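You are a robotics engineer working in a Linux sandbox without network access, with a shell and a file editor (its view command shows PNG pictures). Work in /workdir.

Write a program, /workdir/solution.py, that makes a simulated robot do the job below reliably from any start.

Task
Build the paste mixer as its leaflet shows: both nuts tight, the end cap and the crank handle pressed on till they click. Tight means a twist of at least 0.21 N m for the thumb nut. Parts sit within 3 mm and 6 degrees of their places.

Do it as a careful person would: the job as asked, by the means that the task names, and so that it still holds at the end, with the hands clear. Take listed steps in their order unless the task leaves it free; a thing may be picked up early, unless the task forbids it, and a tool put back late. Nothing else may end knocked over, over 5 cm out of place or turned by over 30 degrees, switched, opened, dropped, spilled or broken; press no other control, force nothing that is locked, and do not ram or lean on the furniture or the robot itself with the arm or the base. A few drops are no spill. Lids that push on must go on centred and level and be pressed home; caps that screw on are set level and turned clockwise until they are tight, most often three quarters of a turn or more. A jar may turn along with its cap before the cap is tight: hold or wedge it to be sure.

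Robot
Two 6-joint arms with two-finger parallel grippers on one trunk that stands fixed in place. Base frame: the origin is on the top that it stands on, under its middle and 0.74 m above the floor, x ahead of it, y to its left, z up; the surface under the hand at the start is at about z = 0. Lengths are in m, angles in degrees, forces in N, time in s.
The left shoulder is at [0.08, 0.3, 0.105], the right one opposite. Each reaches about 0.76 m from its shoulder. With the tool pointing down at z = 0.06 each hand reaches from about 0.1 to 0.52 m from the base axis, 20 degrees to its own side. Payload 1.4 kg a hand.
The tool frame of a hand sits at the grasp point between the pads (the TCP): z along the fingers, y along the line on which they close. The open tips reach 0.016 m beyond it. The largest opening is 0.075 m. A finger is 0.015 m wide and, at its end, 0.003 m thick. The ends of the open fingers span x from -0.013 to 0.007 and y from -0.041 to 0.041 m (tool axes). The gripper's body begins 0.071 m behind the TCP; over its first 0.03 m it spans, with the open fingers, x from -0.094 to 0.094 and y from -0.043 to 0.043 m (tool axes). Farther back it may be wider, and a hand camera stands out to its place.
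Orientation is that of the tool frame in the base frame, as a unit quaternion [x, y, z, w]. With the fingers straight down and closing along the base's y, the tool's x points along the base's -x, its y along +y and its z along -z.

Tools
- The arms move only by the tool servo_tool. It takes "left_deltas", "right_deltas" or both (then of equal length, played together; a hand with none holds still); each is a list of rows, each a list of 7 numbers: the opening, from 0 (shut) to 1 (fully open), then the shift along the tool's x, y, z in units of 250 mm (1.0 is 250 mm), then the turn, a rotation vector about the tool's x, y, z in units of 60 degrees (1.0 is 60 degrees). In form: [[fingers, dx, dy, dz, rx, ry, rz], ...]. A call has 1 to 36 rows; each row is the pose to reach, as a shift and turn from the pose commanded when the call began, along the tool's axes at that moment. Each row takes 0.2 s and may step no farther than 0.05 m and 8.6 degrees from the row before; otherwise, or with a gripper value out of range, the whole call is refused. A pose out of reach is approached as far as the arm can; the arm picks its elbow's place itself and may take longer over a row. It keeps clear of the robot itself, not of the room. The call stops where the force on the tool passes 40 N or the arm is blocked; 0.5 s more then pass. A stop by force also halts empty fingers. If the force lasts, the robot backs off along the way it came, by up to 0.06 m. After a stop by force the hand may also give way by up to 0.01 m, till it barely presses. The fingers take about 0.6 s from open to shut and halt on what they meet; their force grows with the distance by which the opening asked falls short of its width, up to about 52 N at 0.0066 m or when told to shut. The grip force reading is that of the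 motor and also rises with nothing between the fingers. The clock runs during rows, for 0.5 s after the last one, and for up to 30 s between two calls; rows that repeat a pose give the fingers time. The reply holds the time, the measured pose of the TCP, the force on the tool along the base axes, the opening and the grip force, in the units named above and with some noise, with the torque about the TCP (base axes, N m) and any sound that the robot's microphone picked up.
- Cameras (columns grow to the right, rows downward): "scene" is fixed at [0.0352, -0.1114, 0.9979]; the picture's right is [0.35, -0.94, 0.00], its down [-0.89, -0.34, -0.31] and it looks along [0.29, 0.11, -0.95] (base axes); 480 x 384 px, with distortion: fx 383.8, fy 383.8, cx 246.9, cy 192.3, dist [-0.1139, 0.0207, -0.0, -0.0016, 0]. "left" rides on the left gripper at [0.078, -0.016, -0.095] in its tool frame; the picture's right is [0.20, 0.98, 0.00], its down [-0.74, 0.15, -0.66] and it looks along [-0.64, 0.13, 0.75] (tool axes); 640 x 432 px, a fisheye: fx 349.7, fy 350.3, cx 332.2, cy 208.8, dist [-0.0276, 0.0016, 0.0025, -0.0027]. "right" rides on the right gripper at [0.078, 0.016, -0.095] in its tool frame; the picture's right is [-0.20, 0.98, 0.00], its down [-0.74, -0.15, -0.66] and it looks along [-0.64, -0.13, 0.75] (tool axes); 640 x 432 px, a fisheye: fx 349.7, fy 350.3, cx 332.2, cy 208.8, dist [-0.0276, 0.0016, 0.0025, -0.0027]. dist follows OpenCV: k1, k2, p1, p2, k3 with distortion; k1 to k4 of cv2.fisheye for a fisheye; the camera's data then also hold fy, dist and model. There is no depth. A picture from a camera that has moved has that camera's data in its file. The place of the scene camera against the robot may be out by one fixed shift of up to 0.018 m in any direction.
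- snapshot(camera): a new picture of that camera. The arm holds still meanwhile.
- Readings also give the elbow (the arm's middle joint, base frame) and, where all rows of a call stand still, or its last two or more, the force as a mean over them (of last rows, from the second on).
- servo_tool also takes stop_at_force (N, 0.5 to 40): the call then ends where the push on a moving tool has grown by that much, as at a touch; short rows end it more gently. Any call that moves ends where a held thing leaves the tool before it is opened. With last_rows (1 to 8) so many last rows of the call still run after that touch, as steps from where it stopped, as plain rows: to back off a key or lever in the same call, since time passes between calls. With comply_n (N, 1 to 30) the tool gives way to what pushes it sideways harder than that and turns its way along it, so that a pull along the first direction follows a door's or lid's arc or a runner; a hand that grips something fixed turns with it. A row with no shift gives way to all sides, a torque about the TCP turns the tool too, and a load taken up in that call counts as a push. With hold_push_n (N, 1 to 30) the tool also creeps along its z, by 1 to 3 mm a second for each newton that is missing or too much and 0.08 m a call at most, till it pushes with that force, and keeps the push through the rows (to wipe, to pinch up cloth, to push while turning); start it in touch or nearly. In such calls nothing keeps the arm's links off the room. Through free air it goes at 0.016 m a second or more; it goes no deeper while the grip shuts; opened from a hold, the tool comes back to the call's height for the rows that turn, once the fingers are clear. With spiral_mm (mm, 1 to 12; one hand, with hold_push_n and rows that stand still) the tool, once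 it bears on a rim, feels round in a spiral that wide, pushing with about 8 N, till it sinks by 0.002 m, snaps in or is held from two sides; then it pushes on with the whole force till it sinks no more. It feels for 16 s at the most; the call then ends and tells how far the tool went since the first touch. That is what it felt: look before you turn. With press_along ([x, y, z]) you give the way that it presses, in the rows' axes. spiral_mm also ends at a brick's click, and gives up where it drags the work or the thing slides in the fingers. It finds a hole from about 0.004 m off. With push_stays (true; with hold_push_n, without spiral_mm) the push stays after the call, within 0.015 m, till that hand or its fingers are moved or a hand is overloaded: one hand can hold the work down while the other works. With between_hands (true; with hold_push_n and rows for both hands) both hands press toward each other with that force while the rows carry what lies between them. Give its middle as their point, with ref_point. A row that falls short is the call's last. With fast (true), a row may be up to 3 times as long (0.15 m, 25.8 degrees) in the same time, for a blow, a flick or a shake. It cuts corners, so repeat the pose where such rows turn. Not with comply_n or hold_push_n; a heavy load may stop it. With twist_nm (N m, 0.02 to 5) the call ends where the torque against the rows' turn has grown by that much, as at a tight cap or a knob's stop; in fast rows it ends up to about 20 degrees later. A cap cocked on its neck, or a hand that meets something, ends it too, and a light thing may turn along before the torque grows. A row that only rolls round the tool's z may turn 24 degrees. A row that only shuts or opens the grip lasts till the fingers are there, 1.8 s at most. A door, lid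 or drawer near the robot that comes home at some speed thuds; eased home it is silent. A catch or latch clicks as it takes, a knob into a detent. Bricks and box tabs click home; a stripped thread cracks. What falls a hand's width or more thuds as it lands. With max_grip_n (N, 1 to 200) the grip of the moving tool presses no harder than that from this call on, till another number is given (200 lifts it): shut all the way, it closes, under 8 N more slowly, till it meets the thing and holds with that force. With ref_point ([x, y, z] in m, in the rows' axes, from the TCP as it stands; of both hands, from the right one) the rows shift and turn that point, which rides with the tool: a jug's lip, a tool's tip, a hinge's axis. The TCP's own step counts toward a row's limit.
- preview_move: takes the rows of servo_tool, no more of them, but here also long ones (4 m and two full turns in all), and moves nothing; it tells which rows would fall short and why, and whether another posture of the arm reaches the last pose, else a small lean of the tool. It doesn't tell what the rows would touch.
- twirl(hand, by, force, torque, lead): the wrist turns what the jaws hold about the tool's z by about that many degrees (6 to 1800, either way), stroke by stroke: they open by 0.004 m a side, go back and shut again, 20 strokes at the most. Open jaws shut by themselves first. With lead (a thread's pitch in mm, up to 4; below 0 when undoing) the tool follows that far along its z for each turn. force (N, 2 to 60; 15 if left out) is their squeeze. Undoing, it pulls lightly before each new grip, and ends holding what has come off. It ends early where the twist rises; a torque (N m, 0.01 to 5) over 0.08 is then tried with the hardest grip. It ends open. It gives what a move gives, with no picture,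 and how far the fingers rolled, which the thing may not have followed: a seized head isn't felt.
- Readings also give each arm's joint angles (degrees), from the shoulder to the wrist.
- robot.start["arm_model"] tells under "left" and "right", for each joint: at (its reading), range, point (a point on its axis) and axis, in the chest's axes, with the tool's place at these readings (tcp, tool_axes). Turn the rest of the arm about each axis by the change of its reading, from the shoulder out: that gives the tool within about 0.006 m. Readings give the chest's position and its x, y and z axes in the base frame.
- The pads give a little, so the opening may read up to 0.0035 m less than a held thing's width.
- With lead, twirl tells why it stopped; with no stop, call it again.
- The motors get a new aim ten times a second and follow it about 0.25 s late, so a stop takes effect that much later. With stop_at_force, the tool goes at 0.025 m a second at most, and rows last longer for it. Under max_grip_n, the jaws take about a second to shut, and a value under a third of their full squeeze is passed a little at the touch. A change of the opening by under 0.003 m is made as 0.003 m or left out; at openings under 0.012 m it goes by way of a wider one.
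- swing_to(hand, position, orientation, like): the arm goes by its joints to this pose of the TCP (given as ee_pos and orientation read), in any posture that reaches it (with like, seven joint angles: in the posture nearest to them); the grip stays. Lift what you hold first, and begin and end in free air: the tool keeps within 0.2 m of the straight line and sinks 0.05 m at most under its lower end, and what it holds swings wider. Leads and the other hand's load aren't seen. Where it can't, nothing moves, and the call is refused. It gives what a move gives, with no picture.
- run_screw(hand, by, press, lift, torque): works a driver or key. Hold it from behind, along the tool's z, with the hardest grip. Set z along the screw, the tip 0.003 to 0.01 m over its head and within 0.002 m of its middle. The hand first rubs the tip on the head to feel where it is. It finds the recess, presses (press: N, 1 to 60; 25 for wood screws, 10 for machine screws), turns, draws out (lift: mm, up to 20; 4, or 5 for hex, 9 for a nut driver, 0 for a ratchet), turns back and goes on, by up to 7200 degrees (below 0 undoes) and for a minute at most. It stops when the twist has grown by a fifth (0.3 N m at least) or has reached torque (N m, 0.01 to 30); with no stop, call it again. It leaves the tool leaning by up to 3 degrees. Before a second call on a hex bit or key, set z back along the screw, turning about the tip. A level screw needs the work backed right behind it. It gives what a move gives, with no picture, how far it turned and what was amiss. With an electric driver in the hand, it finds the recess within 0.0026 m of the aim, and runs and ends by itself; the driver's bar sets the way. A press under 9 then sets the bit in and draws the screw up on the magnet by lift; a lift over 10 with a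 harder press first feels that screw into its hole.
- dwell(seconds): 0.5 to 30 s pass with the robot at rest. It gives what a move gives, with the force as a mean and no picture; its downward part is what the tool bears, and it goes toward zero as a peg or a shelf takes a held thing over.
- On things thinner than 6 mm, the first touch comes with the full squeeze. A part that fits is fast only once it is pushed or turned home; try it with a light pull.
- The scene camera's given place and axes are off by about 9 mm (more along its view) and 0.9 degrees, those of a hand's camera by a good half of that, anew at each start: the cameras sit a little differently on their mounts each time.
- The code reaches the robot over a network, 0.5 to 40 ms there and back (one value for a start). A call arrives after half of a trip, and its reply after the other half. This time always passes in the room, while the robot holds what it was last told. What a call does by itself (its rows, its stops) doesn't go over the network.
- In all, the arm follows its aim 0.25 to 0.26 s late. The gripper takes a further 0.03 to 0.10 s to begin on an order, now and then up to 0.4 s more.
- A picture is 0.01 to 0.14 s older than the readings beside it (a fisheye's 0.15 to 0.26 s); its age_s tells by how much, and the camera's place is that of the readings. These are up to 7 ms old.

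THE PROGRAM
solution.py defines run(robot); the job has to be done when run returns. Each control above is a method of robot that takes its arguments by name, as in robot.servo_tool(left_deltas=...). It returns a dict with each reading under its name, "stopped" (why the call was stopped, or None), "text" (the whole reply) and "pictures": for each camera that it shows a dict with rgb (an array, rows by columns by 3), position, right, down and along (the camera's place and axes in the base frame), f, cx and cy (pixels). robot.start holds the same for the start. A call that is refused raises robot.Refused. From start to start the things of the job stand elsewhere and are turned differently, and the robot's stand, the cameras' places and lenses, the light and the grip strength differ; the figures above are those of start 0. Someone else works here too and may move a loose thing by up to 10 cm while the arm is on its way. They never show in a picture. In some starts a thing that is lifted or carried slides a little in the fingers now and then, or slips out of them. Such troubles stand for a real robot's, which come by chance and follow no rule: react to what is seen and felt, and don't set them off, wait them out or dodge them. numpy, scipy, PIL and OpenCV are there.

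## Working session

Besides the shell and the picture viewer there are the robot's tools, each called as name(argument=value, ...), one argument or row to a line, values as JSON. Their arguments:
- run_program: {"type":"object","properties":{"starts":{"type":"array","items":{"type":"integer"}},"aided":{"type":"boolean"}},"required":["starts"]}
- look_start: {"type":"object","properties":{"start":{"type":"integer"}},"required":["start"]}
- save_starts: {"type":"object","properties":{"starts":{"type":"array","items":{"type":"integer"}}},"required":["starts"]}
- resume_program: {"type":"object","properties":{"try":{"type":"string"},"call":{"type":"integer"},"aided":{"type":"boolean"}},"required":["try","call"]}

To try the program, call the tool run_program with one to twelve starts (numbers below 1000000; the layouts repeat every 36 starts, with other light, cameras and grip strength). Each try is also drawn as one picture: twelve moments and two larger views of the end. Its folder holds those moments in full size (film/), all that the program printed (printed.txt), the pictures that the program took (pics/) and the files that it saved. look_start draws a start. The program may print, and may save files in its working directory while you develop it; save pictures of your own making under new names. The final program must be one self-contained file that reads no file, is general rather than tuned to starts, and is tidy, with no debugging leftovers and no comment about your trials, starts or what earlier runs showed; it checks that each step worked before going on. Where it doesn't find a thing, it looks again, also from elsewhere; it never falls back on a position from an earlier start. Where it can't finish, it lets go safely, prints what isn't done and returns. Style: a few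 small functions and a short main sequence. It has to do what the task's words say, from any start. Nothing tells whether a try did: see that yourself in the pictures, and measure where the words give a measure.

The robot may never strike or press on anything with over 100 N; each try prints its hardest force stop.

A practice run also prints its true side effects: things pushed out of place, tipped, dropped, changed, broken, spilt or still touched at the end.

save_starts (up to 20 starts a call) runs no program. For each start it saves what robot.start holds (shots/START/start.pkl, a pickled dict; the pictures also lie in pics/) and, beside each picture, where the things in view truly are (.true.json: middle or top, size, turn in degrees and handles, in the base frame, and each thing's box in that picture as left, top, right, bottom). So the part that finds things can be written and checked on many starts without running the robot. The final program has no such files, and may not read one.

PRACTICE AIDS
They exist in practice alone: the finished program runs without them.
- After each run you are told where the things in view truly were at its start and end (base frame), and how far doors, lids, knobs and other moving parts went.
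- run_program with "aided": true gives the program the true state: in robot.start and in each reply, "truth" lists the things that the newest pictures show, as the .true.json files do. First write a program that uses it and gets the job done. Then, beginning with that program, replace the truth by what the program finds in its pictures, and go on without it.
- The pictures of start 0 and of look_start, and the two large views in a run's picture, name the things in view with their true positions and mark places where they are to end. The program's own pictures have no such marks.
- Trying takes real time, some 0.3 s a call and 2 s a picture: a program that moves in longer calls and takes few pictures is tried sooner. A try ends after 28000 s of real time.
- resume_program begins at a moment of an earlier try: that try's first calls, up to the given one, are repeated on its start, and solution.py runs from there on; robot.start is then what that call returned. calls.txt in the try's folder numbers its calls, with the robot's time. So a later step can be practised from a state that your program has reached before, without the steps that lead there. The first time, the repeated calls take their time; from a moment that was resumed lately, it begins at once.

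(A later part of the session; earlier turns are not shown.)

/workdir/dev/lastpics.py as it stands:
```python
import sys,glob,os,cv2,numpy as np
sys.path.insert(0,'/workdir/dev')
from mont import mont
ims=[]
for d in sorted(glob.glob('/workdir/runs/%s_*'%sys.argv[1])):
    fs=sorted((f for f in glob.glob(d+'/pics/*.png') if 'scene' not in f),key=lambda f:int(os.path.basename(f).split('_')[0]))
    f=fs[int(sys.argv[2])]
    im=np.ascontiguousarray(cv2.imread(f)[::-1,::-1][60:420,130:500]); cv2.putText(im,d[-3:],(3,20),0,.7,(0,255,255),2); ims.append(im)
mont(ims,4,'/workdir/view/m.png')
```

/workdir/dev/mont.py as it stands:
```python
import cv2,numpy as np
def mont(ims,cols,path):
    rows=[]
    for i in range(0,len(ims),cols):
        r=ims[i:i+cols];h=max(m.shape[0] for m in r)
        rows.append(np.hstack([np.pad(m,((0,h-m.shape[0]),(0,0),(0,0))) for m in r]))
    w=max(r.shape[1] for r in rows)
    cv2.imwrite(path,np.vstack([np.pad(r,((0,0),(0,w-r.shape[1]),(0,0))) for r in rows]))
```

View /workdir/runs/061_start502/film.png

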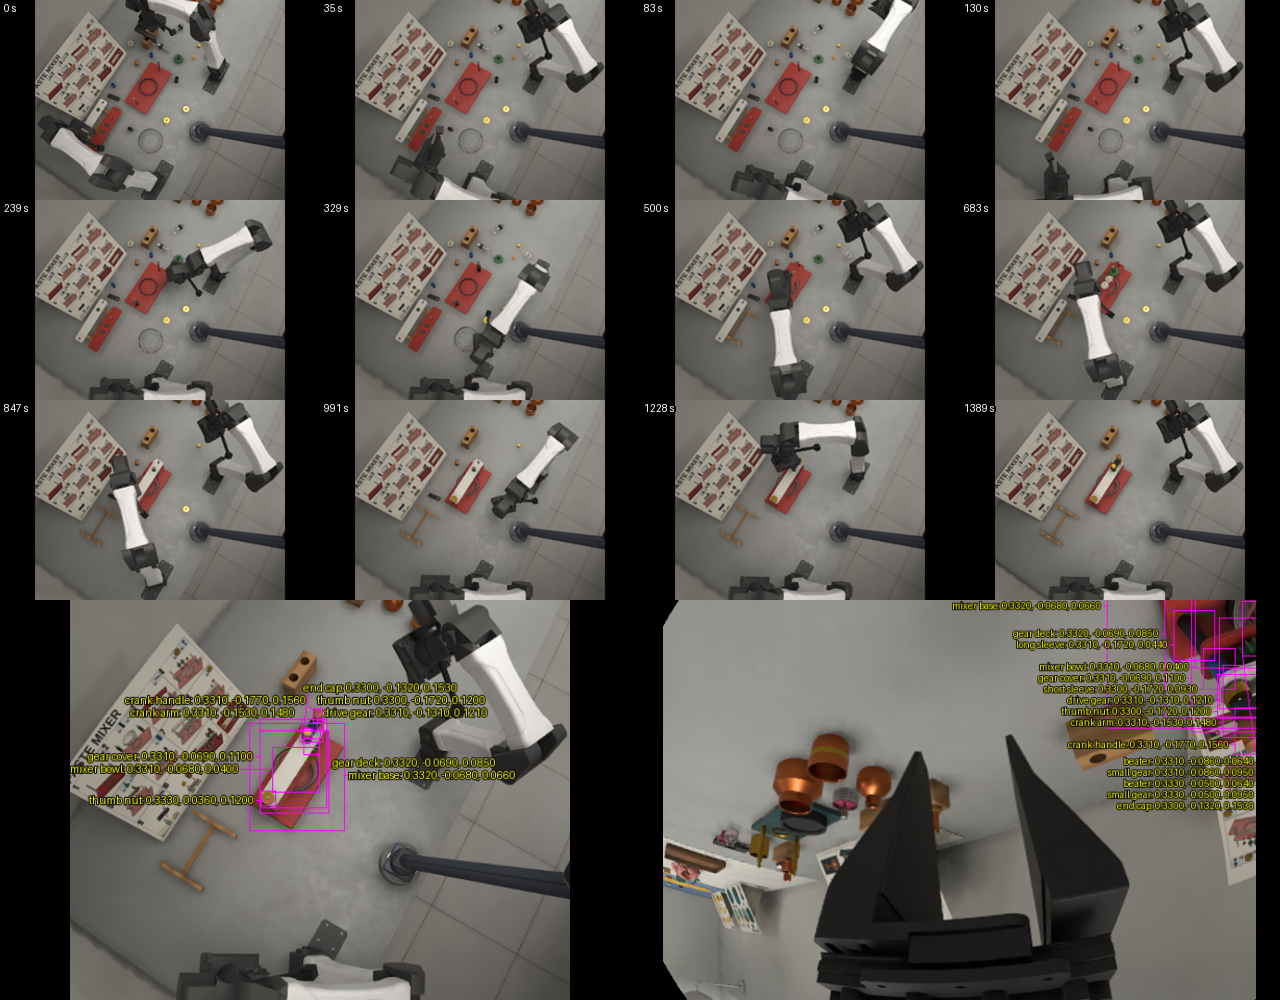

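run_program(
  starts=[509,510,511,512,513,514,515,516,517,518,521,532],
)

```text
start 509: the program ran to its end; ended at 1257 s after 1122 calls; force stops 1, the hardest at 40 N; side effects: none; picture: runs/062_start509/film.png
truly, at the start (base frame, m): mixer base middle [0.355, -0.07, 0.066], turned -90.0 degrees; mixer bowl middle [0.158, 0.135, 0.024], turned 8.0 degrees; gear deck middle [0.396, 0.192, 0.025], turned -94.0 degrees; gear cover middle [0.477, 0.187, 0.015], turned -94.0 degrees; long sleeve middle [0.261, 0.127, 0.028], turned -134.0 degrees; short sleeve middle [0.345, -0.308, 0.015], turned -58.0 degrees; beater middle [0.59, -0.409, 0.013], turned 111.0 degrees; small gear middle [0.252, -0.254, 0.01], turned 169.0 degrees; long sleeve middle [0.22, -0.135, 0.028], turned -21.0 degrees; short sleeve middle [0.48, -0.008, 0.015], turned -121.0 degrees; beater middle [0.134, -0.437, 0.013], turned 81.0 degrees; small gear middle [0.205, -0.338, 0.01], turned -157.0 degrees; bush middle [0.249, -0.094, 0.004], turned 148.0 degrees; drive gear middle [0.408, -0.417, 0.035], turned -11.0 degrees; crank arm middle [0.074, -0.165, 0.015], turned -5.0 degrees; thumb nut middle [0.464, -0.187, 0.007], turned 19.0 degrees
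truly, at the end (base frame, m): mixer base middle [0.355, -0.07, 0.066], turned -90.0 degrees; mixer bowl middle [0.355, -0.068, 0.04], turned -22.0 degrees; gear deck middle [0.355, -0.07, 0.085], turned -90.0 degrees; gear cover middle [0.355, -0.07, 0.11], turned -90.0 degrees; long sleeve middle [0.355, 0.034, 0.044], turned -136.0 degrees; short sleeve middle [0.354, -0.174, 0.093], turned 31.0 degrees; beater middle [0.356, -0.052, 0.064], turned 60.0 degrees; small gear middle [0.355, -0.089, 0.095], turned 131.0 degrees; long sleeve middle [0.355, -0.174, 0.044], turned 8.0 degrees; short sleeve middle [0.355, 0.034, 0.093], turned -92.0 degrees; beater middle [0.355, -0.089, 0.064], turned 135.0 degrees; small gear middle [0.355, -0.051, 0.095], turned 150.0 degrees; bush middle [0.355, -0.131, 0.082], turned 155.0 degrees; drive gear middle [0.355, -0.132, 0.121], turned 93.0 degrees; crank arm middle [0.356, -0.154, 0.148], turned -87.0 degrees; thumb nut middle [0.354, -0.174, 0.12], turned -16.0 degrees
Setback: the fingers met something wider than the small gear
The paste mixer is built.

start 510: the program ran to its end; ended at 1384 s after 1213 calls; force stops 0; side effects: none; picture: runs/062_start510/film.png
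truly, at the start (base frame, m): mixer base middle [0.355, 0.13, 0.066], turned -90.0 degrees; mixer bowl middle [0.276, 0.35, 0.024], turned -89.0 degrees; gear deck middle [0.395, 0.398, 0.025], turned -98.0 degrees; gear cover middle [0.476, 0.386, 0.015], turned -98.0 degrees; long sleeve middle [0.461, 0.114, 0.028], turned 16.0 degrees; short sleeve middle [0.194, 0.049, 0.015], turned -13.0 degrees; beater middle [0.473, -0.256, 0.013], turned 156.0 degrees; small gear middle [0.189, -0.179, 0.01], turned 163.0 degrees; long sleeve middle [0.515, 0.176, 0.028], turned -55.0 degrees; short sleeve middle [0.223, 0.115, 0.015], turned -122.0 degrees; beater middle [0.433, -0.036, 0.013], turned -38.0 degrees; small gear middle [0.261, -0.039, 0.01], turned 42.0 degrees; bush middle [0.121, 0.044, 0.004], turned 99.0 degrees; drive gear middle [0.469, 0.057, 0.035], turned 174.0 degrees; crank arm middle [0.366, -0.058, 0.015], turned -71.0 degrees; thumb nut middle [0.162, 0.28, 0.007], turned 138.0 degrees
truly, at the end (base frame, m): mixer base middle [0.355, 0.13, 0.066], turned -90.0 degrees; mixer bowl middle [0.355, 0.13, 0.04], turned -115.0 degrees; gear deck middle [0.355, 0.13, 0.085], turned -90.0 degrees; gear cover middle [0.355, 0.131, 0.11], turned -90.0 degrees; drive gear middle [0.355, 0.069, 0.121], turned 180.0 degrees; crank arm middle [0.355, 0.046, 0.148], turned -90.0 degrees; thumb nut middle [0.355, 0.234, 0.12], turned 86.0 degrees; thumb nut middle [0.355, 0.026, 0.12], turned -79.0 degrees; crank handle middle [0.355, 0.022, 0.156], turned -90.0 degrees; end cap middle [0.355, 0.067, 0.153], turned -135.0 degrees; column middle [0.265, -0.435, 0.024], turned -90.0 degrees; boiler middle [0.27, -0.54, 0.033], turned -90.0 degrees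; dome middle [0.365, -0.455, 0.029], turned -90.0 degrees; plate rest middle [0.434, 0.392, 0.006], turned -98.0 degrees; petal basket middle [0.375, -0.55, 0.025], turned -90.0 degrees; swan neck middle [0.465, -0.48, 0.058], turned -90.0 degrees
The paste mixer is built.

start 511: the program ran to its end; ended at 1345 s after 1190 calls; force stops 0; side effects: none; picture: runs/062_start511/film.png
truly, at the start (base frame, m): mixer base middle [0.346, -0.016, 0.066], turned -92.0 degrees; mixer bowl middle [0.227, 0.202, 0.024], turned 170.0 degrees; gear deck middle [0.399, 0.319, 0.024], turned 97.0 degrees; gear cover middle [0.476, 0.268, 0.015], turned -90.0 degrees; long sleeve middle [0.236, 0.09, 0.028], turned 42.0 degrees; short sleeve middle [0.153, -0.152, 0.015], turned 147.0 degrees; beater middle [0.338, -0.186, 0.013], turned 77.0 degrees; long sleeve middle [0.246, -0.019, 0.028], turned -147.0 degrees; short sleeve middle [0.416, 0.148, 0.015], turned 178.0 degrees; beater middle [0.278, -0.237, 0.013], turned -109.0 degrees; small gear middle [0.477, 0.021, 0.01], turned 132.0 degrees; bush middle [0.21, 0.034, 0.004], turned 146.0 degrees; drive gear middle [0.429, -0.486, 0.035], turned -113.0 degrees; crank arm middle [0.346, -0.308, 0.015], turned 54.0 degrees; thumb nut middle [0.21, -0.084, 0.007], turned 111.0 degrees; thumb nut middle [0.493, -0.072, 0.007], turned 77.0 degrees
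truly, at the end (base frame, m): mixer base middle [0.346, -0.016, 0.066], turned -92.0 degrees; mixer bowl middle [0.346, -0.016, 0.04], turned 125.0 degrees; gear deck middle [0.346, -0.016, 0.085], turned -92.0 degrees; gear cover middle [0.346, -0.016, 0.11], turned -92.0 degrees; long sleeve middle [0.349, 0.088, 0.044], turned 40.0 degrees; short sleeve middle [0.343, -0.12, 0.093], turned 115.0 degrees; beater middle [0.347, 0.003, 0.064], turned 118.0 degrees; small gear middle [0.348, 0.002, 0.095], turned -62.0 degrees; long sleeve middle [0.343, -0.12, 0.044], turned -178.0 degrees; short sleeve middle [0.348, 0.088, 0.093], turned 161.0 degrees; beater middle [0.346, -0.033, 0.064], turned -106.0 degrees; small gear middle [0.346, -0.033, 0.095], turned 159.0 degrees; drive gear middle [0.344, -0.078, 0.121], turned -88.0 degrees; crank arm middle [0.345, -0.101, 0.148], turned -88.0 degrees; thumb nut middle [0.343, -0.12, 0.12], turned 75.0 degrees; thumb nut middle [0.349, 0.088, 0.12], turned 53.0 degrees
The paste mixer is built.

start 512: the program ran to its end; ended at 1256 s after 1154 calls; force stops 0; side effects: none; picture: runs/062_start512/film.png
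truly, at the start (base frame, m): mixer base middle [0.355, 0.03, 0.066], turned -90.0 degrees; mixer bowl middle [0.224, 0.305, 0.024], turned 85.0 degrees; gear deck middle [0.39, 0.315, 0.025], turned -93.0 degrees; gear cover middle [0.471, 0.31, 0.015], turned -93.0 degrees; long sleeve middle [0.46, 0.154, 0.028], turned -96.0 degrees; short sleeve middle [0.218, 0.095, 0.015], turned -10.0 degrees; beater middle [0.372, -0.212, 0.013], turned 158.0 degrees; small gear middle [0.329, -0.364, 0.01], turned 64.0 degrees; long sleeve middle [0.232, -0.036, 0.028], turned 10.0 degrees; short sleeve middle [0.362, -0.298, 0.015], turned 57.0 degrees; beater middle [0.117, -0.129, 0.013], turned 93.0 degrees; small gear middle [0.561, -0.223, 0.01], turned 59.0 degrees; bush middle [0.223, 0.199, 0.004], turned -11.0 degrees; drive gear middle [0.214, -0.406, 0.035], turned -122.0 degrees; crank arm middle [0.166, -0.053, 0.015], turned 8.0 degrees; thumb nut middle [0.496, -0.005, 0.007], turned -20.0 degrees
truly, at the end (base frame, m): mixer base middle [0.355, 0.03, 0.066], turned -90.0 degrees; mixer bowl middle [0.355, 0.03, 0.04], turned -36.0 degrees; gear deck middle [0.355, 0.031, 0.085], turned -90.0 degrees; gear cover middle [0.355, 0.03, 0.11], turned -90.0 degrees; long sleeve middle [0.355, -0.074, 0.044], turned -20.0 degrees; short sleeve middle [0.355, -0.074, 0.093], turned 133.0 degrees; drive gear middle [0.355, -0.032, 0.121], turned -88.0 degrees; crank arm middle [0.356, -0.054, 0.148], turned -88.0 degrees; thumb nut middle [0.355, 0.134, 0.12], turned -10.0 degrees; thumb nut middle [0.355, -0.074, 0.12], turned 91.0 degrees; crank handle middle [0.357, -0.078, 0.156], turned -138.0 degrees; end cap middle [0.355, -0.033, 0.153], turned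 51.0 degrees; column middle [0.265, -0.535, 0.024], turned -90.0 degrees; plate rest middle [0.429, 0.312, 0.006], turned -93.0 degrees; dome middle [0.365, -0.555, 0.029], turned -90.0 degrees; boiler middle [0.27, -0.64, 0.033], turned -90.0 degrees
The paste mixer is built.

start 513: the program ran to its end; ended at 1240 s after 1103 calls; force stops 0; side effects: none; picture: runs/062_start513/film.png
truly, at the start (base frame, m): mixer base middle [0.353, 0.135, 0.066], turned -89.0 degrees; mixer bowl middle [0.246, 0.358, 0.024], turned 14.0 degrees; gear deck middle [0.395, 0.437, 0.025], turned -85.0 degrees; gear cover middle [0.477, 0.444, 0.015], turned -85.0 degrees; long sleeve middle [0.162, 0.05, 0.028], turned 100.0 degrees; short sleeve middle [0.507, 0.029, 0.015], turned 170.0 degrees; long sleeve middle [0.101, 0.073, 0.028], turned -173.0 degrees; short sleeve middle [0.49, 0.217, 0.015], turned -72.0 degrees; beater middle [0.492, -0.255, 0.013], turned 117.0 degrees; small gear middle [0.229, 0.234, 0.01], turned -179.0 degrees; bush middle [0.324, -0.164, 0.004], turned -96.0 degrees; drive gear middle [0.336, -0.078, 0.035], turned 47.0 degrees; crank arm middle [0.26, -0.133, 0.015], turned -74.0 degrees; thumb nut middle [0.119, 0.177, 0.007], turned -101.0 degrees; crank handle middle [0.552, -0.144, 0.011], turned -157.0 degrees; end cap middle [0.419, -0.195, 0.007], turned 43.0 degrees
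truly, at the end (base frame, m): mixer base middle [0.353, 0.135, 0.066], turned -89.0 degrees; mixer bowl middle [0.353, 0.135, 0.04], turned -104.0 degrees; gear deck middle [0.354, 0.135, 0.085], turned -89.0 degrees; gear cover middle [0.354, 0.135, 0.11], turned -89.0 degrees; short sleeve middle [0.355, 0.031, 0.093], turned 156.0 degrees; long sleeve middle [0.356, 0.031, 0.044], turned 83.0 degrees; short sleeve middle [0.351, 0.239, 0.093], turned -56.0 degrees; small gear middle [0.354, 0.117, 0.095], turned 137.0 degrees; drive gear middle [0.355, 0.073, 0.121], turned 91.0 degrees; crank arm middle [0.356, 0.05, 0.148], turned -89.0 degrees; thumb nut middle [0.351, 0.239, 0.12], turned 149.0 degrees; thumb nut middle [0.355, 0.031, 0.12], turned 140.0 degrees; crank handle middle [0.356, 0.026, 0.156], turned 165.0 degrees; end cap middle [0.355, 0.071, 0.153], turned 89.0 degrees; column middle [0.265, -0.435, 0.024], turned -90.0 degrees; boiler middle [0.27, -0.54, 0.033], turned -90.0 degrees
The paste mixer is built.

start 514: the program ran to its end; ended at 1268 s after 1140 calls; force stops 0; side effects: none; picture: runs/062_start514/film.png
truly, at the start (base frame, m): mixer base middle [0.348, -0.193, 0.066], turned 89.0 degrees; mixer bowl middle [0.162, 0.143, 0.024], turned -72.0 degrees; gear deck middle [0.418, 0.215, 0.025], turned -90.0 degrees; gear cover middle [0.5, 0.214, 0.015], turned -90.0 degrees; long sleeve middle [0.483, -0.172, 0.028], turned -163.0 degrees; short sleeve middle [0.228, -0.201, 0.015], turned -37.0 degrees; beater middle [0.375, -0.421, 0.013], turned 113.0 degrees; small gear middle [0.307, -0.506, 0.01], turned -88.0 degrees; long sleeve middle [0.326, 0.11, 0.028], turned -31.0 degrees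; short sleeve middle [0.17, 0.034, 0.015], turned -158.0 degrees; beater middle [0.214, -0.441, 0.013], turned -117.0 degrees; small gear middle [0.302, -0.431, 0.01], turned 175.0 degrees; bush middle [0.346, 0.069, 0.004], turned -81.0 degrees; drive gear middle [0.082, -0.062, 0.035], turned -103.0 degrees; crank arm middle [0.547, -0.383, 0.015], turned 147.0 degrees; thumb nut middle [0.357, -0.002, 0.007], turned 66.0 degrees
truly, at the end (base frame, m): mixer base middle [0.348, -0.193, 0.066], turned 89.0 degrees; mixer bowl middle [0.348, -0.194, 0.04], turned -120.0 degrees; gear deck middle [0.348, -0.193, 0.085], turned -91.0 degrees; gear cover middle [0.348, -0.193, 0.11], turned -91.0 degrees; long sleeve middle [0.351, -0.089, 0.044], turned -150.0 degrees; short sleeve middle [0.35, -0.089, 0.093], turned -98.0 degrees; beater middle [0.348, -0.175, 0.064], turned 89.0 degrees; small gear middle [0.348, -0.175, 0.095], turned -1.0 degrees; long sleeve middle [0.346, -0.297, 0.044], turned -77.0 degrees; short sleeve middle [0.346, -0.297, 0.093], turned 82.0 degrees; beater middle [0.347, -0.212, 0.064], turned 44.0 degrees; small gear middle [0.347, -0.212, 0.095], turned -136.0 degrees; drive gear middle [0.347, -0.255, 0.121], turned -89.0 degrees; crank arm middle [0.348, -0.278, 0.148], turned -89.0 degrees; thumb nut middle [0.35, -0.089, 0.12], turned 41.0 degrees; thumb nut middle [0.346, -0.297, 0.12], turned 82.0 degrees
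The paste mixer is built.

start 515: the program ran to its end; ended at 1394 s after 1212 calls; force stops 0; side effects: none; picture: runs/062_start515/film.png
truly, at the start (base frame, m): mixer base middle [0.31, 0.037, 0.066], turned 91.0 degrees; mixer bowl middle [0.202, 0.34, 0.024], turned 48.0 degrees; gear deck middle [0.414, 0.304, 0.025], turned -91.0 degrees; gear cover middle [0.496, 0.303, 0.015], turned -91.0 degrees; long sleeve middle [0.285, 0.222, 0.028], turned 124.0 degrees; short sleeve middle [0.163, -0.038, 0.015], turned -132.0 degrees; beater middle [0.329, -0.194, 0.013], turned 76.0 degrees; small gear middle [0.137, -0.161, 0.01], turned -16.0 degrees; long sleeve middle [0.419, -0.03, 0.028], turned -11.0 degrees; beater middle [0.465, 0.124, 0.013], turned 9.0 degrees; small gear middle [0.384, -0.314, 0.01], turned -168.0 degrees; bush middle [0.305, -0.344, 0.004], turned 101.0 degrees; drive gear middle [0.251, -0.263, 0.035], turned 178.0 degrees; crank arm middle [0.545, -0.198, 0.015], turned -174.0 degrees; thumb nut middle [0.32, -0.14, 0.007], turned 0.0 degrees; thumb nut middle [0.375, -0.173, 0.007], turned -162.0 degrees
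truly, at the end (base frame, m): mixer base middle [0.31, 0.037, 0.066], turned 91.0 degrees; mixer bowl middle [0.31, 0.037, 0.04], turned 50.0 degrees; gear deck middle [0.311, 0.037, 0.085], turned -89.0 degrees; gear cover middle [0.311, 0.038, 0.11], turned -89.0 degrees; short sleeve middle [0.312, -0.067, 0.093], turned -101.0 degrees; small gear middle [0.311, 0.019, 0.095], turned 46.0 degrees; long sleeve middle [0.312, -0.067, 0.044], turned -40.0 degrees; small gear middle [0.311, 0.056, 0.095], turned -89.0 degrees; drive gear middle [0.312, -0.024, 0.121], turned -88.0 degrees; crank arm middle [0.313, -0.047, 0.148], turned -88.0 degrees; thumb nut middle [0.309, 0.141, 0.12], turned -50.0 degrees; thumb nut middle [0.312, -0.067, 0.12], turned -141.0 degrees; crank handle middle [0.313, -0.07, 0.157], turned -74.0 degrees; end cap middle [0.312, -0.025, 0.153], turned 71.0 degrees; column middle [0.265, -0.535, 0.024], turned -90.0 degrees; dome middle [0.365, -0.555, 0.029], turned -90.0 degrees
Setback: the short sleeve was not where it had been seen
Setback: the crank was not where it had been seen
Setback: no free way for the arm
The paste mixer is built.

start 516: the program ran to its end; ended at 1629 s after 1430 calls; force stops 0; side effects: none; picture: runs/062_start516/film.png
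truly, at the start (base frame, m): mixer base middle [0.361, 0.081, 0.066], turned -92.0 degrees; mixer bowl middle [0.204, 0.352, 0.024], turned 0.0 degrees; gear deck middle [0.41, 0.376, 0.025], turned -86.0 degrees; gear cover middle [0.491, 0.383, 0.015], turned -86.0 degrees; long sleeve middle [0.139, -0.039, 0.028], turned 21.0 degrees; short sleeve middle [0.345, 0.378, 0.015], turned -15.0 degrees; beater middle [0.486, 0.094, 0.013], turned 137.0 degrees; small gear middle [0.363, -0.162, 0.01], turned 58.0 degrees; long sleeve middle [0.205, 0.201, 0.028], turned -160.0 degrees; short sleeve middle [0.291, -0.151, 0.015], turned 104.0 degrees; beater middle [0.261, -0.093, 0.013], turned 95.0 degrees; small gear middle [0.168, 0.117, 0.01], turned -77.0 degrees; bush middle [0.075, -0.007, 0.004], turned 63.0 degrees; drive gear middle [0.216, -0.251, 0.035], turned 61.0 degrees; crank arm middle [0.491, -0.041, 0.015], turned -11.0 degrees; thumb nut middle [0.533, -0.205, 0.007], turned 64.0 degrees
truly, at the end (base frame, m): mixer base middle [0.36, 0.081, 0.066], turned -92.0 degrees; mixer bowl middle [0.36, 0.081, 0.04], turned -153.0 degrees; gear deck middle [0.361, 0.082, 0.085], turned -92.0 degrees; gear cover middle [0.36, 0.081, 0.11], turned -92.0 degrees; long sleeve middle [0.358, -0.023, 0.044], turned 63.0 degrees; short sleeve middle [0.364, 0.185, 0.093], turned -62.0 degrees; beater middle [0.362, 0.1, 0.064], turned 28.0 degrees; small gear middle [0.361, 0.1, 0.095], turned 118.0 degrees; short sleeve middle [0.357, -0.023, 0.093], turned 86.0 degrees; small gear middle [0.361, 0.064, 0.095], turned -136.0 degrees; drive gear middle [0.359, 0.02, 0.121], turned 179.0 degrees; crank arm middle [0.359, -0.003, 0.148], turned -91.0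 degrees; thumb nut middle [0.364, 0.185, 0.12], turned 60.0 degrees; thumb nut middle [0.357, -0.023, 0.12], turned 88.0 degrees; crank handle middle [0.358, -0.027, 0.156], turned 110.0 degrees; end cap middle [0.359, 0.018, 0.153], turned -112.0 degrees
Setback: the drive gear was not where it had been seen
Setback: the small gear cannot reach its place in this grip
Setback: the nut does not get tight
Setback: the nut was not where it had been seen
Setback: the arm does not reach so far
The paste mixer is built.

start 517: the program ran to its end; ended at 1478 s after 1259 calls; force stops 0; side effects: none; picture: runs/062_start517/film.png
truly, at the start (base frame, m): mixer base middle [0.355, 0.23, 0.066], turned -90.0 degrees; mixer bowl middle [0.164, 0.482, 0.024], turned -29.0 degrees; gear deck middle [0.394, 0.606, 0.025], turned -110.0 degrees; gear cover middle [0.464, 0.505, 0.015], turned -103.0 degrees; long sleeve middle [0.163, 0.244, 0.028], turned -87.0 degrees; short sleeve middle [0.247, 0.262, 0.015], turned 29.0 degrees; beater middle [0.148, 0.004, 0.013], turned -145.0 degrees; small gear middle [0.33, -0.165, 0.01], turned -152.0 degrees; long sleeve middle [0.233, 0.337, 0.028], turned -61.0 degrees; short sleeve middle [0.134, -0.096, 0.015], turned 175.0 degrees; beater middle [0.247, 0.124, 0.013], turned -144.0 degrees; small gear middle [0.49, 0.171, 0.01], turned -43.0 degrees; bush middle [0.251, 0.028, 0.004], turned -113.0 degrees; drive gear middle [0.095, 0.12, 0.035], turned 16.0 degrees; crank arm middle [0.475, 0.275, 0.015], turned 113.0 degrees; thumb nut middle [0.382, 0.026, 0.007], turned -126.0 degrees
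truly, at the end (base frame, m): mixer base middle [0.355, 0.23, 0.066], turned -90.0 degrees; mixer bowl middle [0.354, 0.23, 0.04], turned -144.0 degrees; gear deck middle [0.355, 0.23, 0.085], turned -90.0 degrees; gear cover middle [0.355, 0.23, 0.11], turned -90.0 degrees; long sleeve middle [0.355, 0.126, 0.044], turned -132.0 degrees; short sleeve middle [0.355, 0.334, 0.093], turned 134.0 degrees; beater middle [0.355, 0.212, 0.064], turned 135.0 degrees; small gear middle [0.356, 0.248, 0.095], turned 175.0 degrees; long sleeve middle [0.355, 0.334, 0.044], turned 103.0 degrees; short sleeve middle [0.355, 0.126, 0.093], turned 176.0 degrees; beater middle [0.355, 0.248, 0.064], turned 85.0 degrees; small gear middle [0.355, 0.212, 0.095], turned 47.0 degrees; drive gear middle [0.355, 0.168, 0.121], turned -1.0 degrees; crank arm middle [0.354, 0.146, 0.148], turned -91.0 degrees; thumb nut middle [0.355, 0.334, 0.12], turned -118.0 degrees; thumb nut middle [0.355, 0.126, 0.12], turned 154.0 degrees
Setback: stopped in row 5 (left hand): the held thing left the tool; the commanded pose is now the measured one
Setback: the cover is not in the fingers
The paste mixer is built.

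start 518: the program ran to its end; ended at 1367 s after 1188 calls; force stops 0; side effects: none; picture: runs/062_start518/film.png
truly, at the start (base frame, m): mixer base middle [0.298, 0.102, 0.066], turned -84.0 degrees; mixer bowl middle [0.236, 0.437, 0.024], turned 71.0 degrees; gear deck middle [0.397, 0.435, 0.025], turned -91.0 degrees; gear cover middle [0.479, 0.434, 0.015], turned -91.0 degrees; long sleeve middle [0.188, 0.171, 0.028], turned -163.0 degrees; short sleeve middle [0.233, 0.287, 0.015], turned 38.0 degrees; beater middle [0.429, -0.212, 0.013], turned -115.0 degrees; short sleeve middle [0.43, 0.178, 0.015], turned 36.0 degrees; beater middle [0.441, -0.031, 0.013], turned 104.0 degrees; small gear middle [0.363, -0.335, 0.01], turned 49.0 degrees; bush middle [0.221, -0.219, 0.004], turned -101.0 degrees; drive gear middle [0.089, -0.143, 0.035], turned -36.0 degrees; crank arm middle [0.462, 0.244, 0.015], turned -81.0 degrees; thumb nut middle [0.098, 0.051, 0.007], turned 67.0 degrees; thumb nut middle [0.4, -0.107, 0.007], turned -99.0 degrees; crank handle middle [0.436, 0.052, 0.011], turned -122.0 degrees
truly, at the end (base frame, m): mixer base middle [0.297, 0.102, 0.066], turned -84.0 degrees; mixer bowl middle [0.296, 0.101, 0.04], turned -59.0 degrees; gear deck middle [0.298, 0.102, 0.085], turned -84.0 degrees; gear cover middle [0.298, 0.102, 0.11], turned -84.0 degrees; long sleeve middle [0.287, 0.205, 0.044], turned 38.0 degrees; short sleeve middle [0.287, 0.206, 0.093], turned -32.0 degrees; small gear middle [0.298, 0.083, 0.095], turned 81.0 degrees; long sleeve middle [0.308, -0.002, 0.044], turned -124.0 degrees; short sleeve middle [0.307, -0.001, 0.093], turned 12.0 degrees; beater middle [0.296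, 0.119, 0.064], turned 5.0 degrees; small gear middle [0.296, 0.119, 0.095], turned 95.0 degrees; drive gear middle [0.304, 0.041, 0.12], turned 6.0 degrees; crank arm middle [0.306, 0.019, 0.148], turned -84.0 degrees; thumb nut middle [0.287, 0.206, 0.12], turned 82.0 degrees; thumb nut middle [0.308, -0.001, 0.12], turned -69.0 degrees; crank handle middle [0.309, -0.004, 0.157], turned 169.0 degrees
Setback: the beater is not in the fingers
Setback: stopped in row 1 (left hand): the held thing left the tool; the commanded pose is now the measured one
Setback: the small gear was not where it had been seen
The paste mixer is built.

start 521: the program ran to its end; ended at 1376 s after 1188 calls; force stops 0; side effects: none; picture: runs/062_start521/film.png
truly, at the start (base frame, m): mixer base middle [0.355, 0.13, 0.066], turned -90.0 degrees; mixer bowl middle [0.222, 0.466, 0.024], turned 5.0 degrees; gear deck middle [0.409, 0.443, 0.025], turned -94.0 degrees; gear cover middle [0.491, 0.437, 0.015], turned -94.0 degrees; long sleeve middle [0.191, 0.053, 0.028], turned 32.0 degrees; short sleeve middle [0.23, 0.118, 0.015], turned 79.0 degrees; beater middle [0.159, -0.11, 0.013], turned 161.0 degrees; small gear middle [0.485, 0.235, 0.01], turned 110.0 degrees; long sleeve middle [0.513, 0.113, 0.028], turned -111.0 degrees; short sleeve middle [0.259, 0.036, 0.015], turned -11.0 degrees; beater middle [0.491, -0.004, 0.013], turned -110.0 degrees; small gear middle [0.283, -0.062, 0.01], turned -119.0 degrees; bush middle [0.186, -0.234, 0.004], turned -103.0 degrees; drive gear middle [0.57, -0.172, 0.035], turned -32.0 degrees; crank arm middle [0.395, -0.167, 0.015], turned -161.0 degrees; thumb nut middle [0.169, 0.193, 0.007],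 turned 113.0 degrees
truly, at the end (base frame, m): mixer base middle [0.355, 0.13, 0.066], turned -90.0 degrees; mixer bowl middle [0.354, 0.129, 0.04], turned -132.0 degrees; gear deck middle [0.355, 0.129, 0.085], turned -90.0 degrees; gear cover middle [0.355, 0.13, 0.11], turned -90.0 degrees; long sleeve middle [0.355, 0.026, 0.044], turned 38.0 degrees; drive gear middle [0.355, 0.069, 0.12], turned 1.0 degrees; crank arm middle [0.355, 0.047, 0.148], turned -89.0 degrees; thumb nut middle [0.355, 0.026, 0.12], turned 88.0 degrees; thumb nut middle [0.355, 0.234, 0.12], turned -37.0 degrees; crank handle middle [0.355, 0.024, 0.158], turned -178.0 degrees; end cap middle [0.355, 0.069, 0.153], turned 127.0 degrees; column middle [0.265, -0.435, 0.024], turned -90.0 degrees; boiler middle [0.27, -0.54, 0.033], turned -90.0 degrees; dome middle [0.365, -0.455, 0.029], turned -90.0 degrees; petal basket middle [0.375, -0.55, 0.025], turned -90.0 degrees; swan neck middle [0.465, -0.48, 0.058], turned -90.0 degrees
Setback: the beater was not where it had been seen
The paste mixer is built.

start 532: the program ran to its end; ended at 1490 s after 1306 calls; force stops 0; side effects: none; picture: runs/062_start532/film.png
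truly, at the start (base frame, m): mixer base middle [0.412, 0.113, 0.066], turned 89.0 degrees; mixer bowl middle [0.271, 0.351, 0.024], turned -84.0 degrees; gear deck middle [0.411, 0.382, 0.025], turned -88.0 degrees; gear cover middle [0.493, 0.385, 0.015], turned -88.0 degrees; long sleeve middle [0.261, 0.222, 0.028], turned 59.0 degrees; beater middle [0.287, -0.213, 0.013], turned 28.0 degrees; small gear middle [0.167, 0.126, 0.01], turned 165.0 degrees; long sleeve middle [0.287, 0.016, 0.028], turned -5.0 degrees; beater middle [0.397, -0.18, 0.013], turned 120.0 degrees; small gear middle [0.542, -0.133, 0.01], turned -124.0 degrees; bush middle [0.16, -0.108, 0.004], turned -171.0 degrees; drive gear middle [0.176, 0.033, 0.035], turned 80.0 degrees; crank arm middle [0.357, -0.098, 0.015], turned 60.0 degrees; thumb nut middle [0.304, 0.138, 0.007], turned -164.0 degrees; thumb nut middle [0.248, -0.066, 0.007], turned -57.0 degrees; crank handle middle [0.508, 0.038, 0.011], turned -89.0 degrees
truly, at the end (base frame, m): mixer base middle [0.412, 0.113, 0.066], turned 89.0 degrees; mixer bowl middle [0.412, 0.114, 0.04], turned -114.0 degrees; gear deck middle [0.412, 0.113, 0.085], turned -91.0 degrees; gear cover middle [0.412, 0.113, 0.11], turned -91.0 degrees; long sleeve middle [0.414, 0.217, 0.044], turned -151.0 degrees; short sleeve middle [0.414, 0.217, 0.093], turned 170.0 degrees; long sleeve middle [0.41, 0.009, 0.044], turned 24.0 degrees; short sleeve middle [0.41, 0.009, 0.093], turned 118.0 degrees; beater middle [0.413, 0.131, 0.064], turned 80.0 degrees; drive gear middle [0.411, 0.051, 0.12], turned 91.0 degrees; crank arm middle [0.411, 0.029, 0.148], turned -89.0 degrees; thumb nut middle [0.414, 0.217, 0.12], turned -127.0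 degrees; thumb nut middle [0.41, 0.009, 0.12], turned -65.0 degrees; crank handle middle [0.412, 0.006, 0.157], turned 150.0 degrees; end cap middle [0.411, 0.051, 0.153], turned 35.0 degrees; column middle [0.265, -0.435, 0.024], turned -90.0 degrees
Setback: the small gear was not where it had been seen
The paste mixer is built.
```

```bash
cd /workdir && cmp solution.py bak/final_061.py && python3 dev/lastpics.py 062 -2 && cp view/m.png view/ends_062.png; ls runs/062_start509; awk 'NF>4' runs/062_start509/calls.txt | cut -c1-250 | head; echo; awk 'NF>4' runs/062_start516/calls.txt | cut -c1-250 | head; cat runs/062_start516/printed.txt; ls runs/062_start516/pics | grep png | sort -n | tr '\n' ' ' | sed 's/.png//g; s/_left/L/g; s/_right/R/g'; echo; ls runs/062_start509/pics | grep png | sort -n | tr '\n' ' ' | sed 's/.png//g; s/_left/L/g; s/_right/R/g'
```

```text
calls.txt
film
film.png
pics
printed.txt
solution.py

Setback: the drive gear was not where it had been seen
Setback: the small gear cannot reach its place in this grip
Setback: the nut does not get tight
Setback: the nut was not where it had been seen
Setback: the arm does not reach so far
The paste mixer is built.
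000L 000R 000_scene 004L 008L 011L 017R 021R 024R 029L 032L 036L 039L 043L 047L 050L 054L 059R 062R 066R 069R 073R 076R 080R 083R 087R 090R 093R 097R 100R 104R 107R 110R 114R 119L 123L 126L 130L 133L 136L 140L 143L 146L 153L 156L 160L 164L 170L 174L 198L 204L 207L 211L 215L 220L 225L 254L 259L 262L 266L 271L 275L 280L 294L 297L 300L 305R 309L 314L 324L 328L 332L 337L 341L 345L 350L 362L 366L 369L 380L 384L 389L 394L 405L 410L 413L 419L 423L 435L 439L 442L 451L 455L 459L 465L 486L 491R 494R 500R 504R 508R 513R 532R 537L 543R 547R 551R 555R 558R 562R 566R 570R 576R 586R 591R 594R 601R 605R 609R 616R 630R 634R 637R 641R 645R 658R 662L 665L 668L 671L 674L 677L 681L 684L 689L 693L 697L 703L 712L 716L 719L 727L 731L 736L 740L 756L 761L 764L 769L 773L 777L 783L 796L 800L 803L 810L 814L 818L 823L 836L 840L 843L 847L 851L 855L 860L 870L 876L 888L 899L 1043L 1050L 1068L 1073R 1076R 1080R 1083R 1086R 1090R 1094R 1100R 1104R 1108R 1114R 1128R 1132R 1143R 1156R 1167R 1178R 1194R 1198R 1201R 1207R 1211R 1223R 1227R 1230R 1235R 1240R 1244R 1250R 1259R 1263R 1266R 1274R 1278R 1282R 1286R 1295R 1299L 1318L 1322L 1325L 1329L 1333L 1337L 1341L 1357L 1374L 1386L 1389L 1393L 1396L 1399L 1402L 1405L 1409L 1412L 1418L 1422L 1426L 1434L 1441L 1445L 1449R 1469R 1473R 1476R 1482R 1487R 1491L 
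000L 000R 000_scene 004L 008L 011L 017R 021R 024R 029L 032L 036L 039L 043L 047L 050L 054L 059R 062R 066R 069R 073R 076R 080R 083R 087R 090R 093R 097R 100R 104R 107R 110R 114R 119L 123L 126L 130L 134L 137L 144R 147R 151R 156R 160R 166R 193R 199R 202R 206R 211R 215R 220R 243R 248R 251R 255R 260R 264R 269R 285R 288R 294L 297L 302L 306L 310L 315L 324L 330R 333R 338R 342R 346R 350R 361R 365R 368R 374R 378R 390R 395R 398R 403R 407R 411R 416R 437R 442R 445R 450R 454R 458R 463R 487R 491R 494R 500R 504R 508R 513R 520R 525R 529R 533R 537R 541R 545R 557R 562R 565R 570R 577R 580R 583R 586R 592R 595R 600R 604R 608R 612R 623R 629L 632L 636L 640L 644L 649L 666L 672R 675R 679R 683R 687R 691R 707R 713L 716L 722L 726L 730L 734L 746L 750L 753L 760L 764L 768L 772L 782L 788L 800L 812L 823L 835L 849L 856R 859R 866R 871R 875R 881R 889R 893R 904R 916R 927R 939R 950R 961R 967L 970L 976L 980L 992L 997R 1000R 1004R 1008R 1013R 1018R 1028R 1032R 1035R 1039R 1043R 1047R 1051R 1059R 1062R 1077R 1082R 1085R 1091R 1095R 1106R 1110R 1113R 1118R 1122R 1126R 1131R 1138R 1143R 1146R 1160R 1164R 1167R 1171R 1176R 1179R 
```

View /workdir/view/ends_062.png

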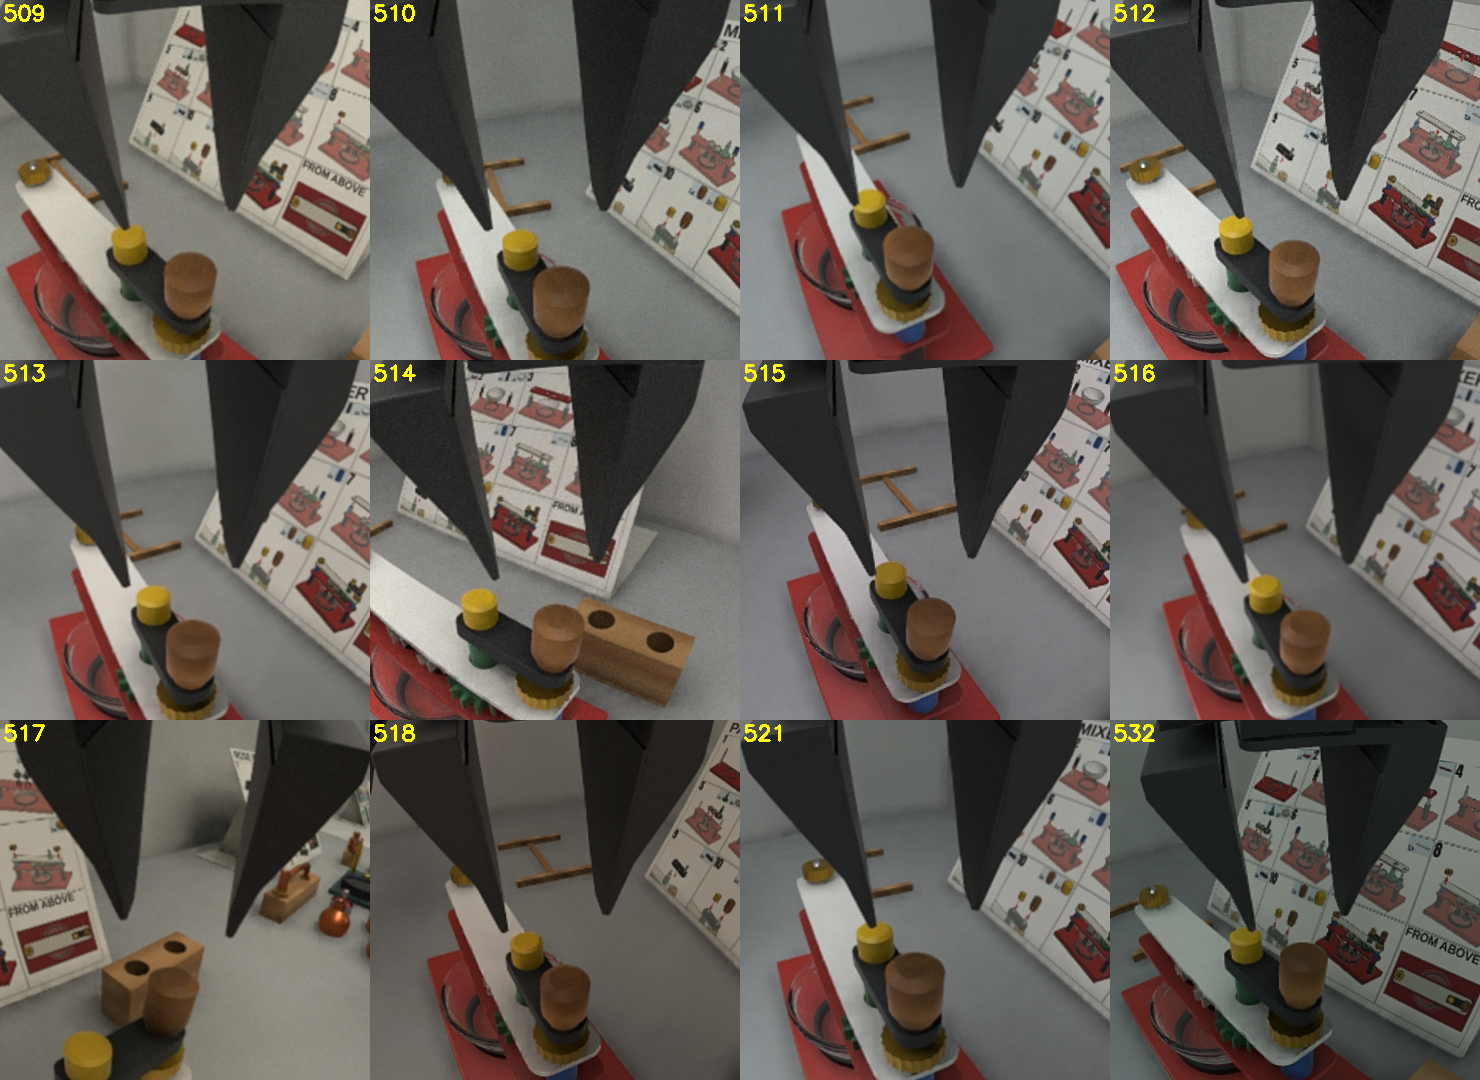

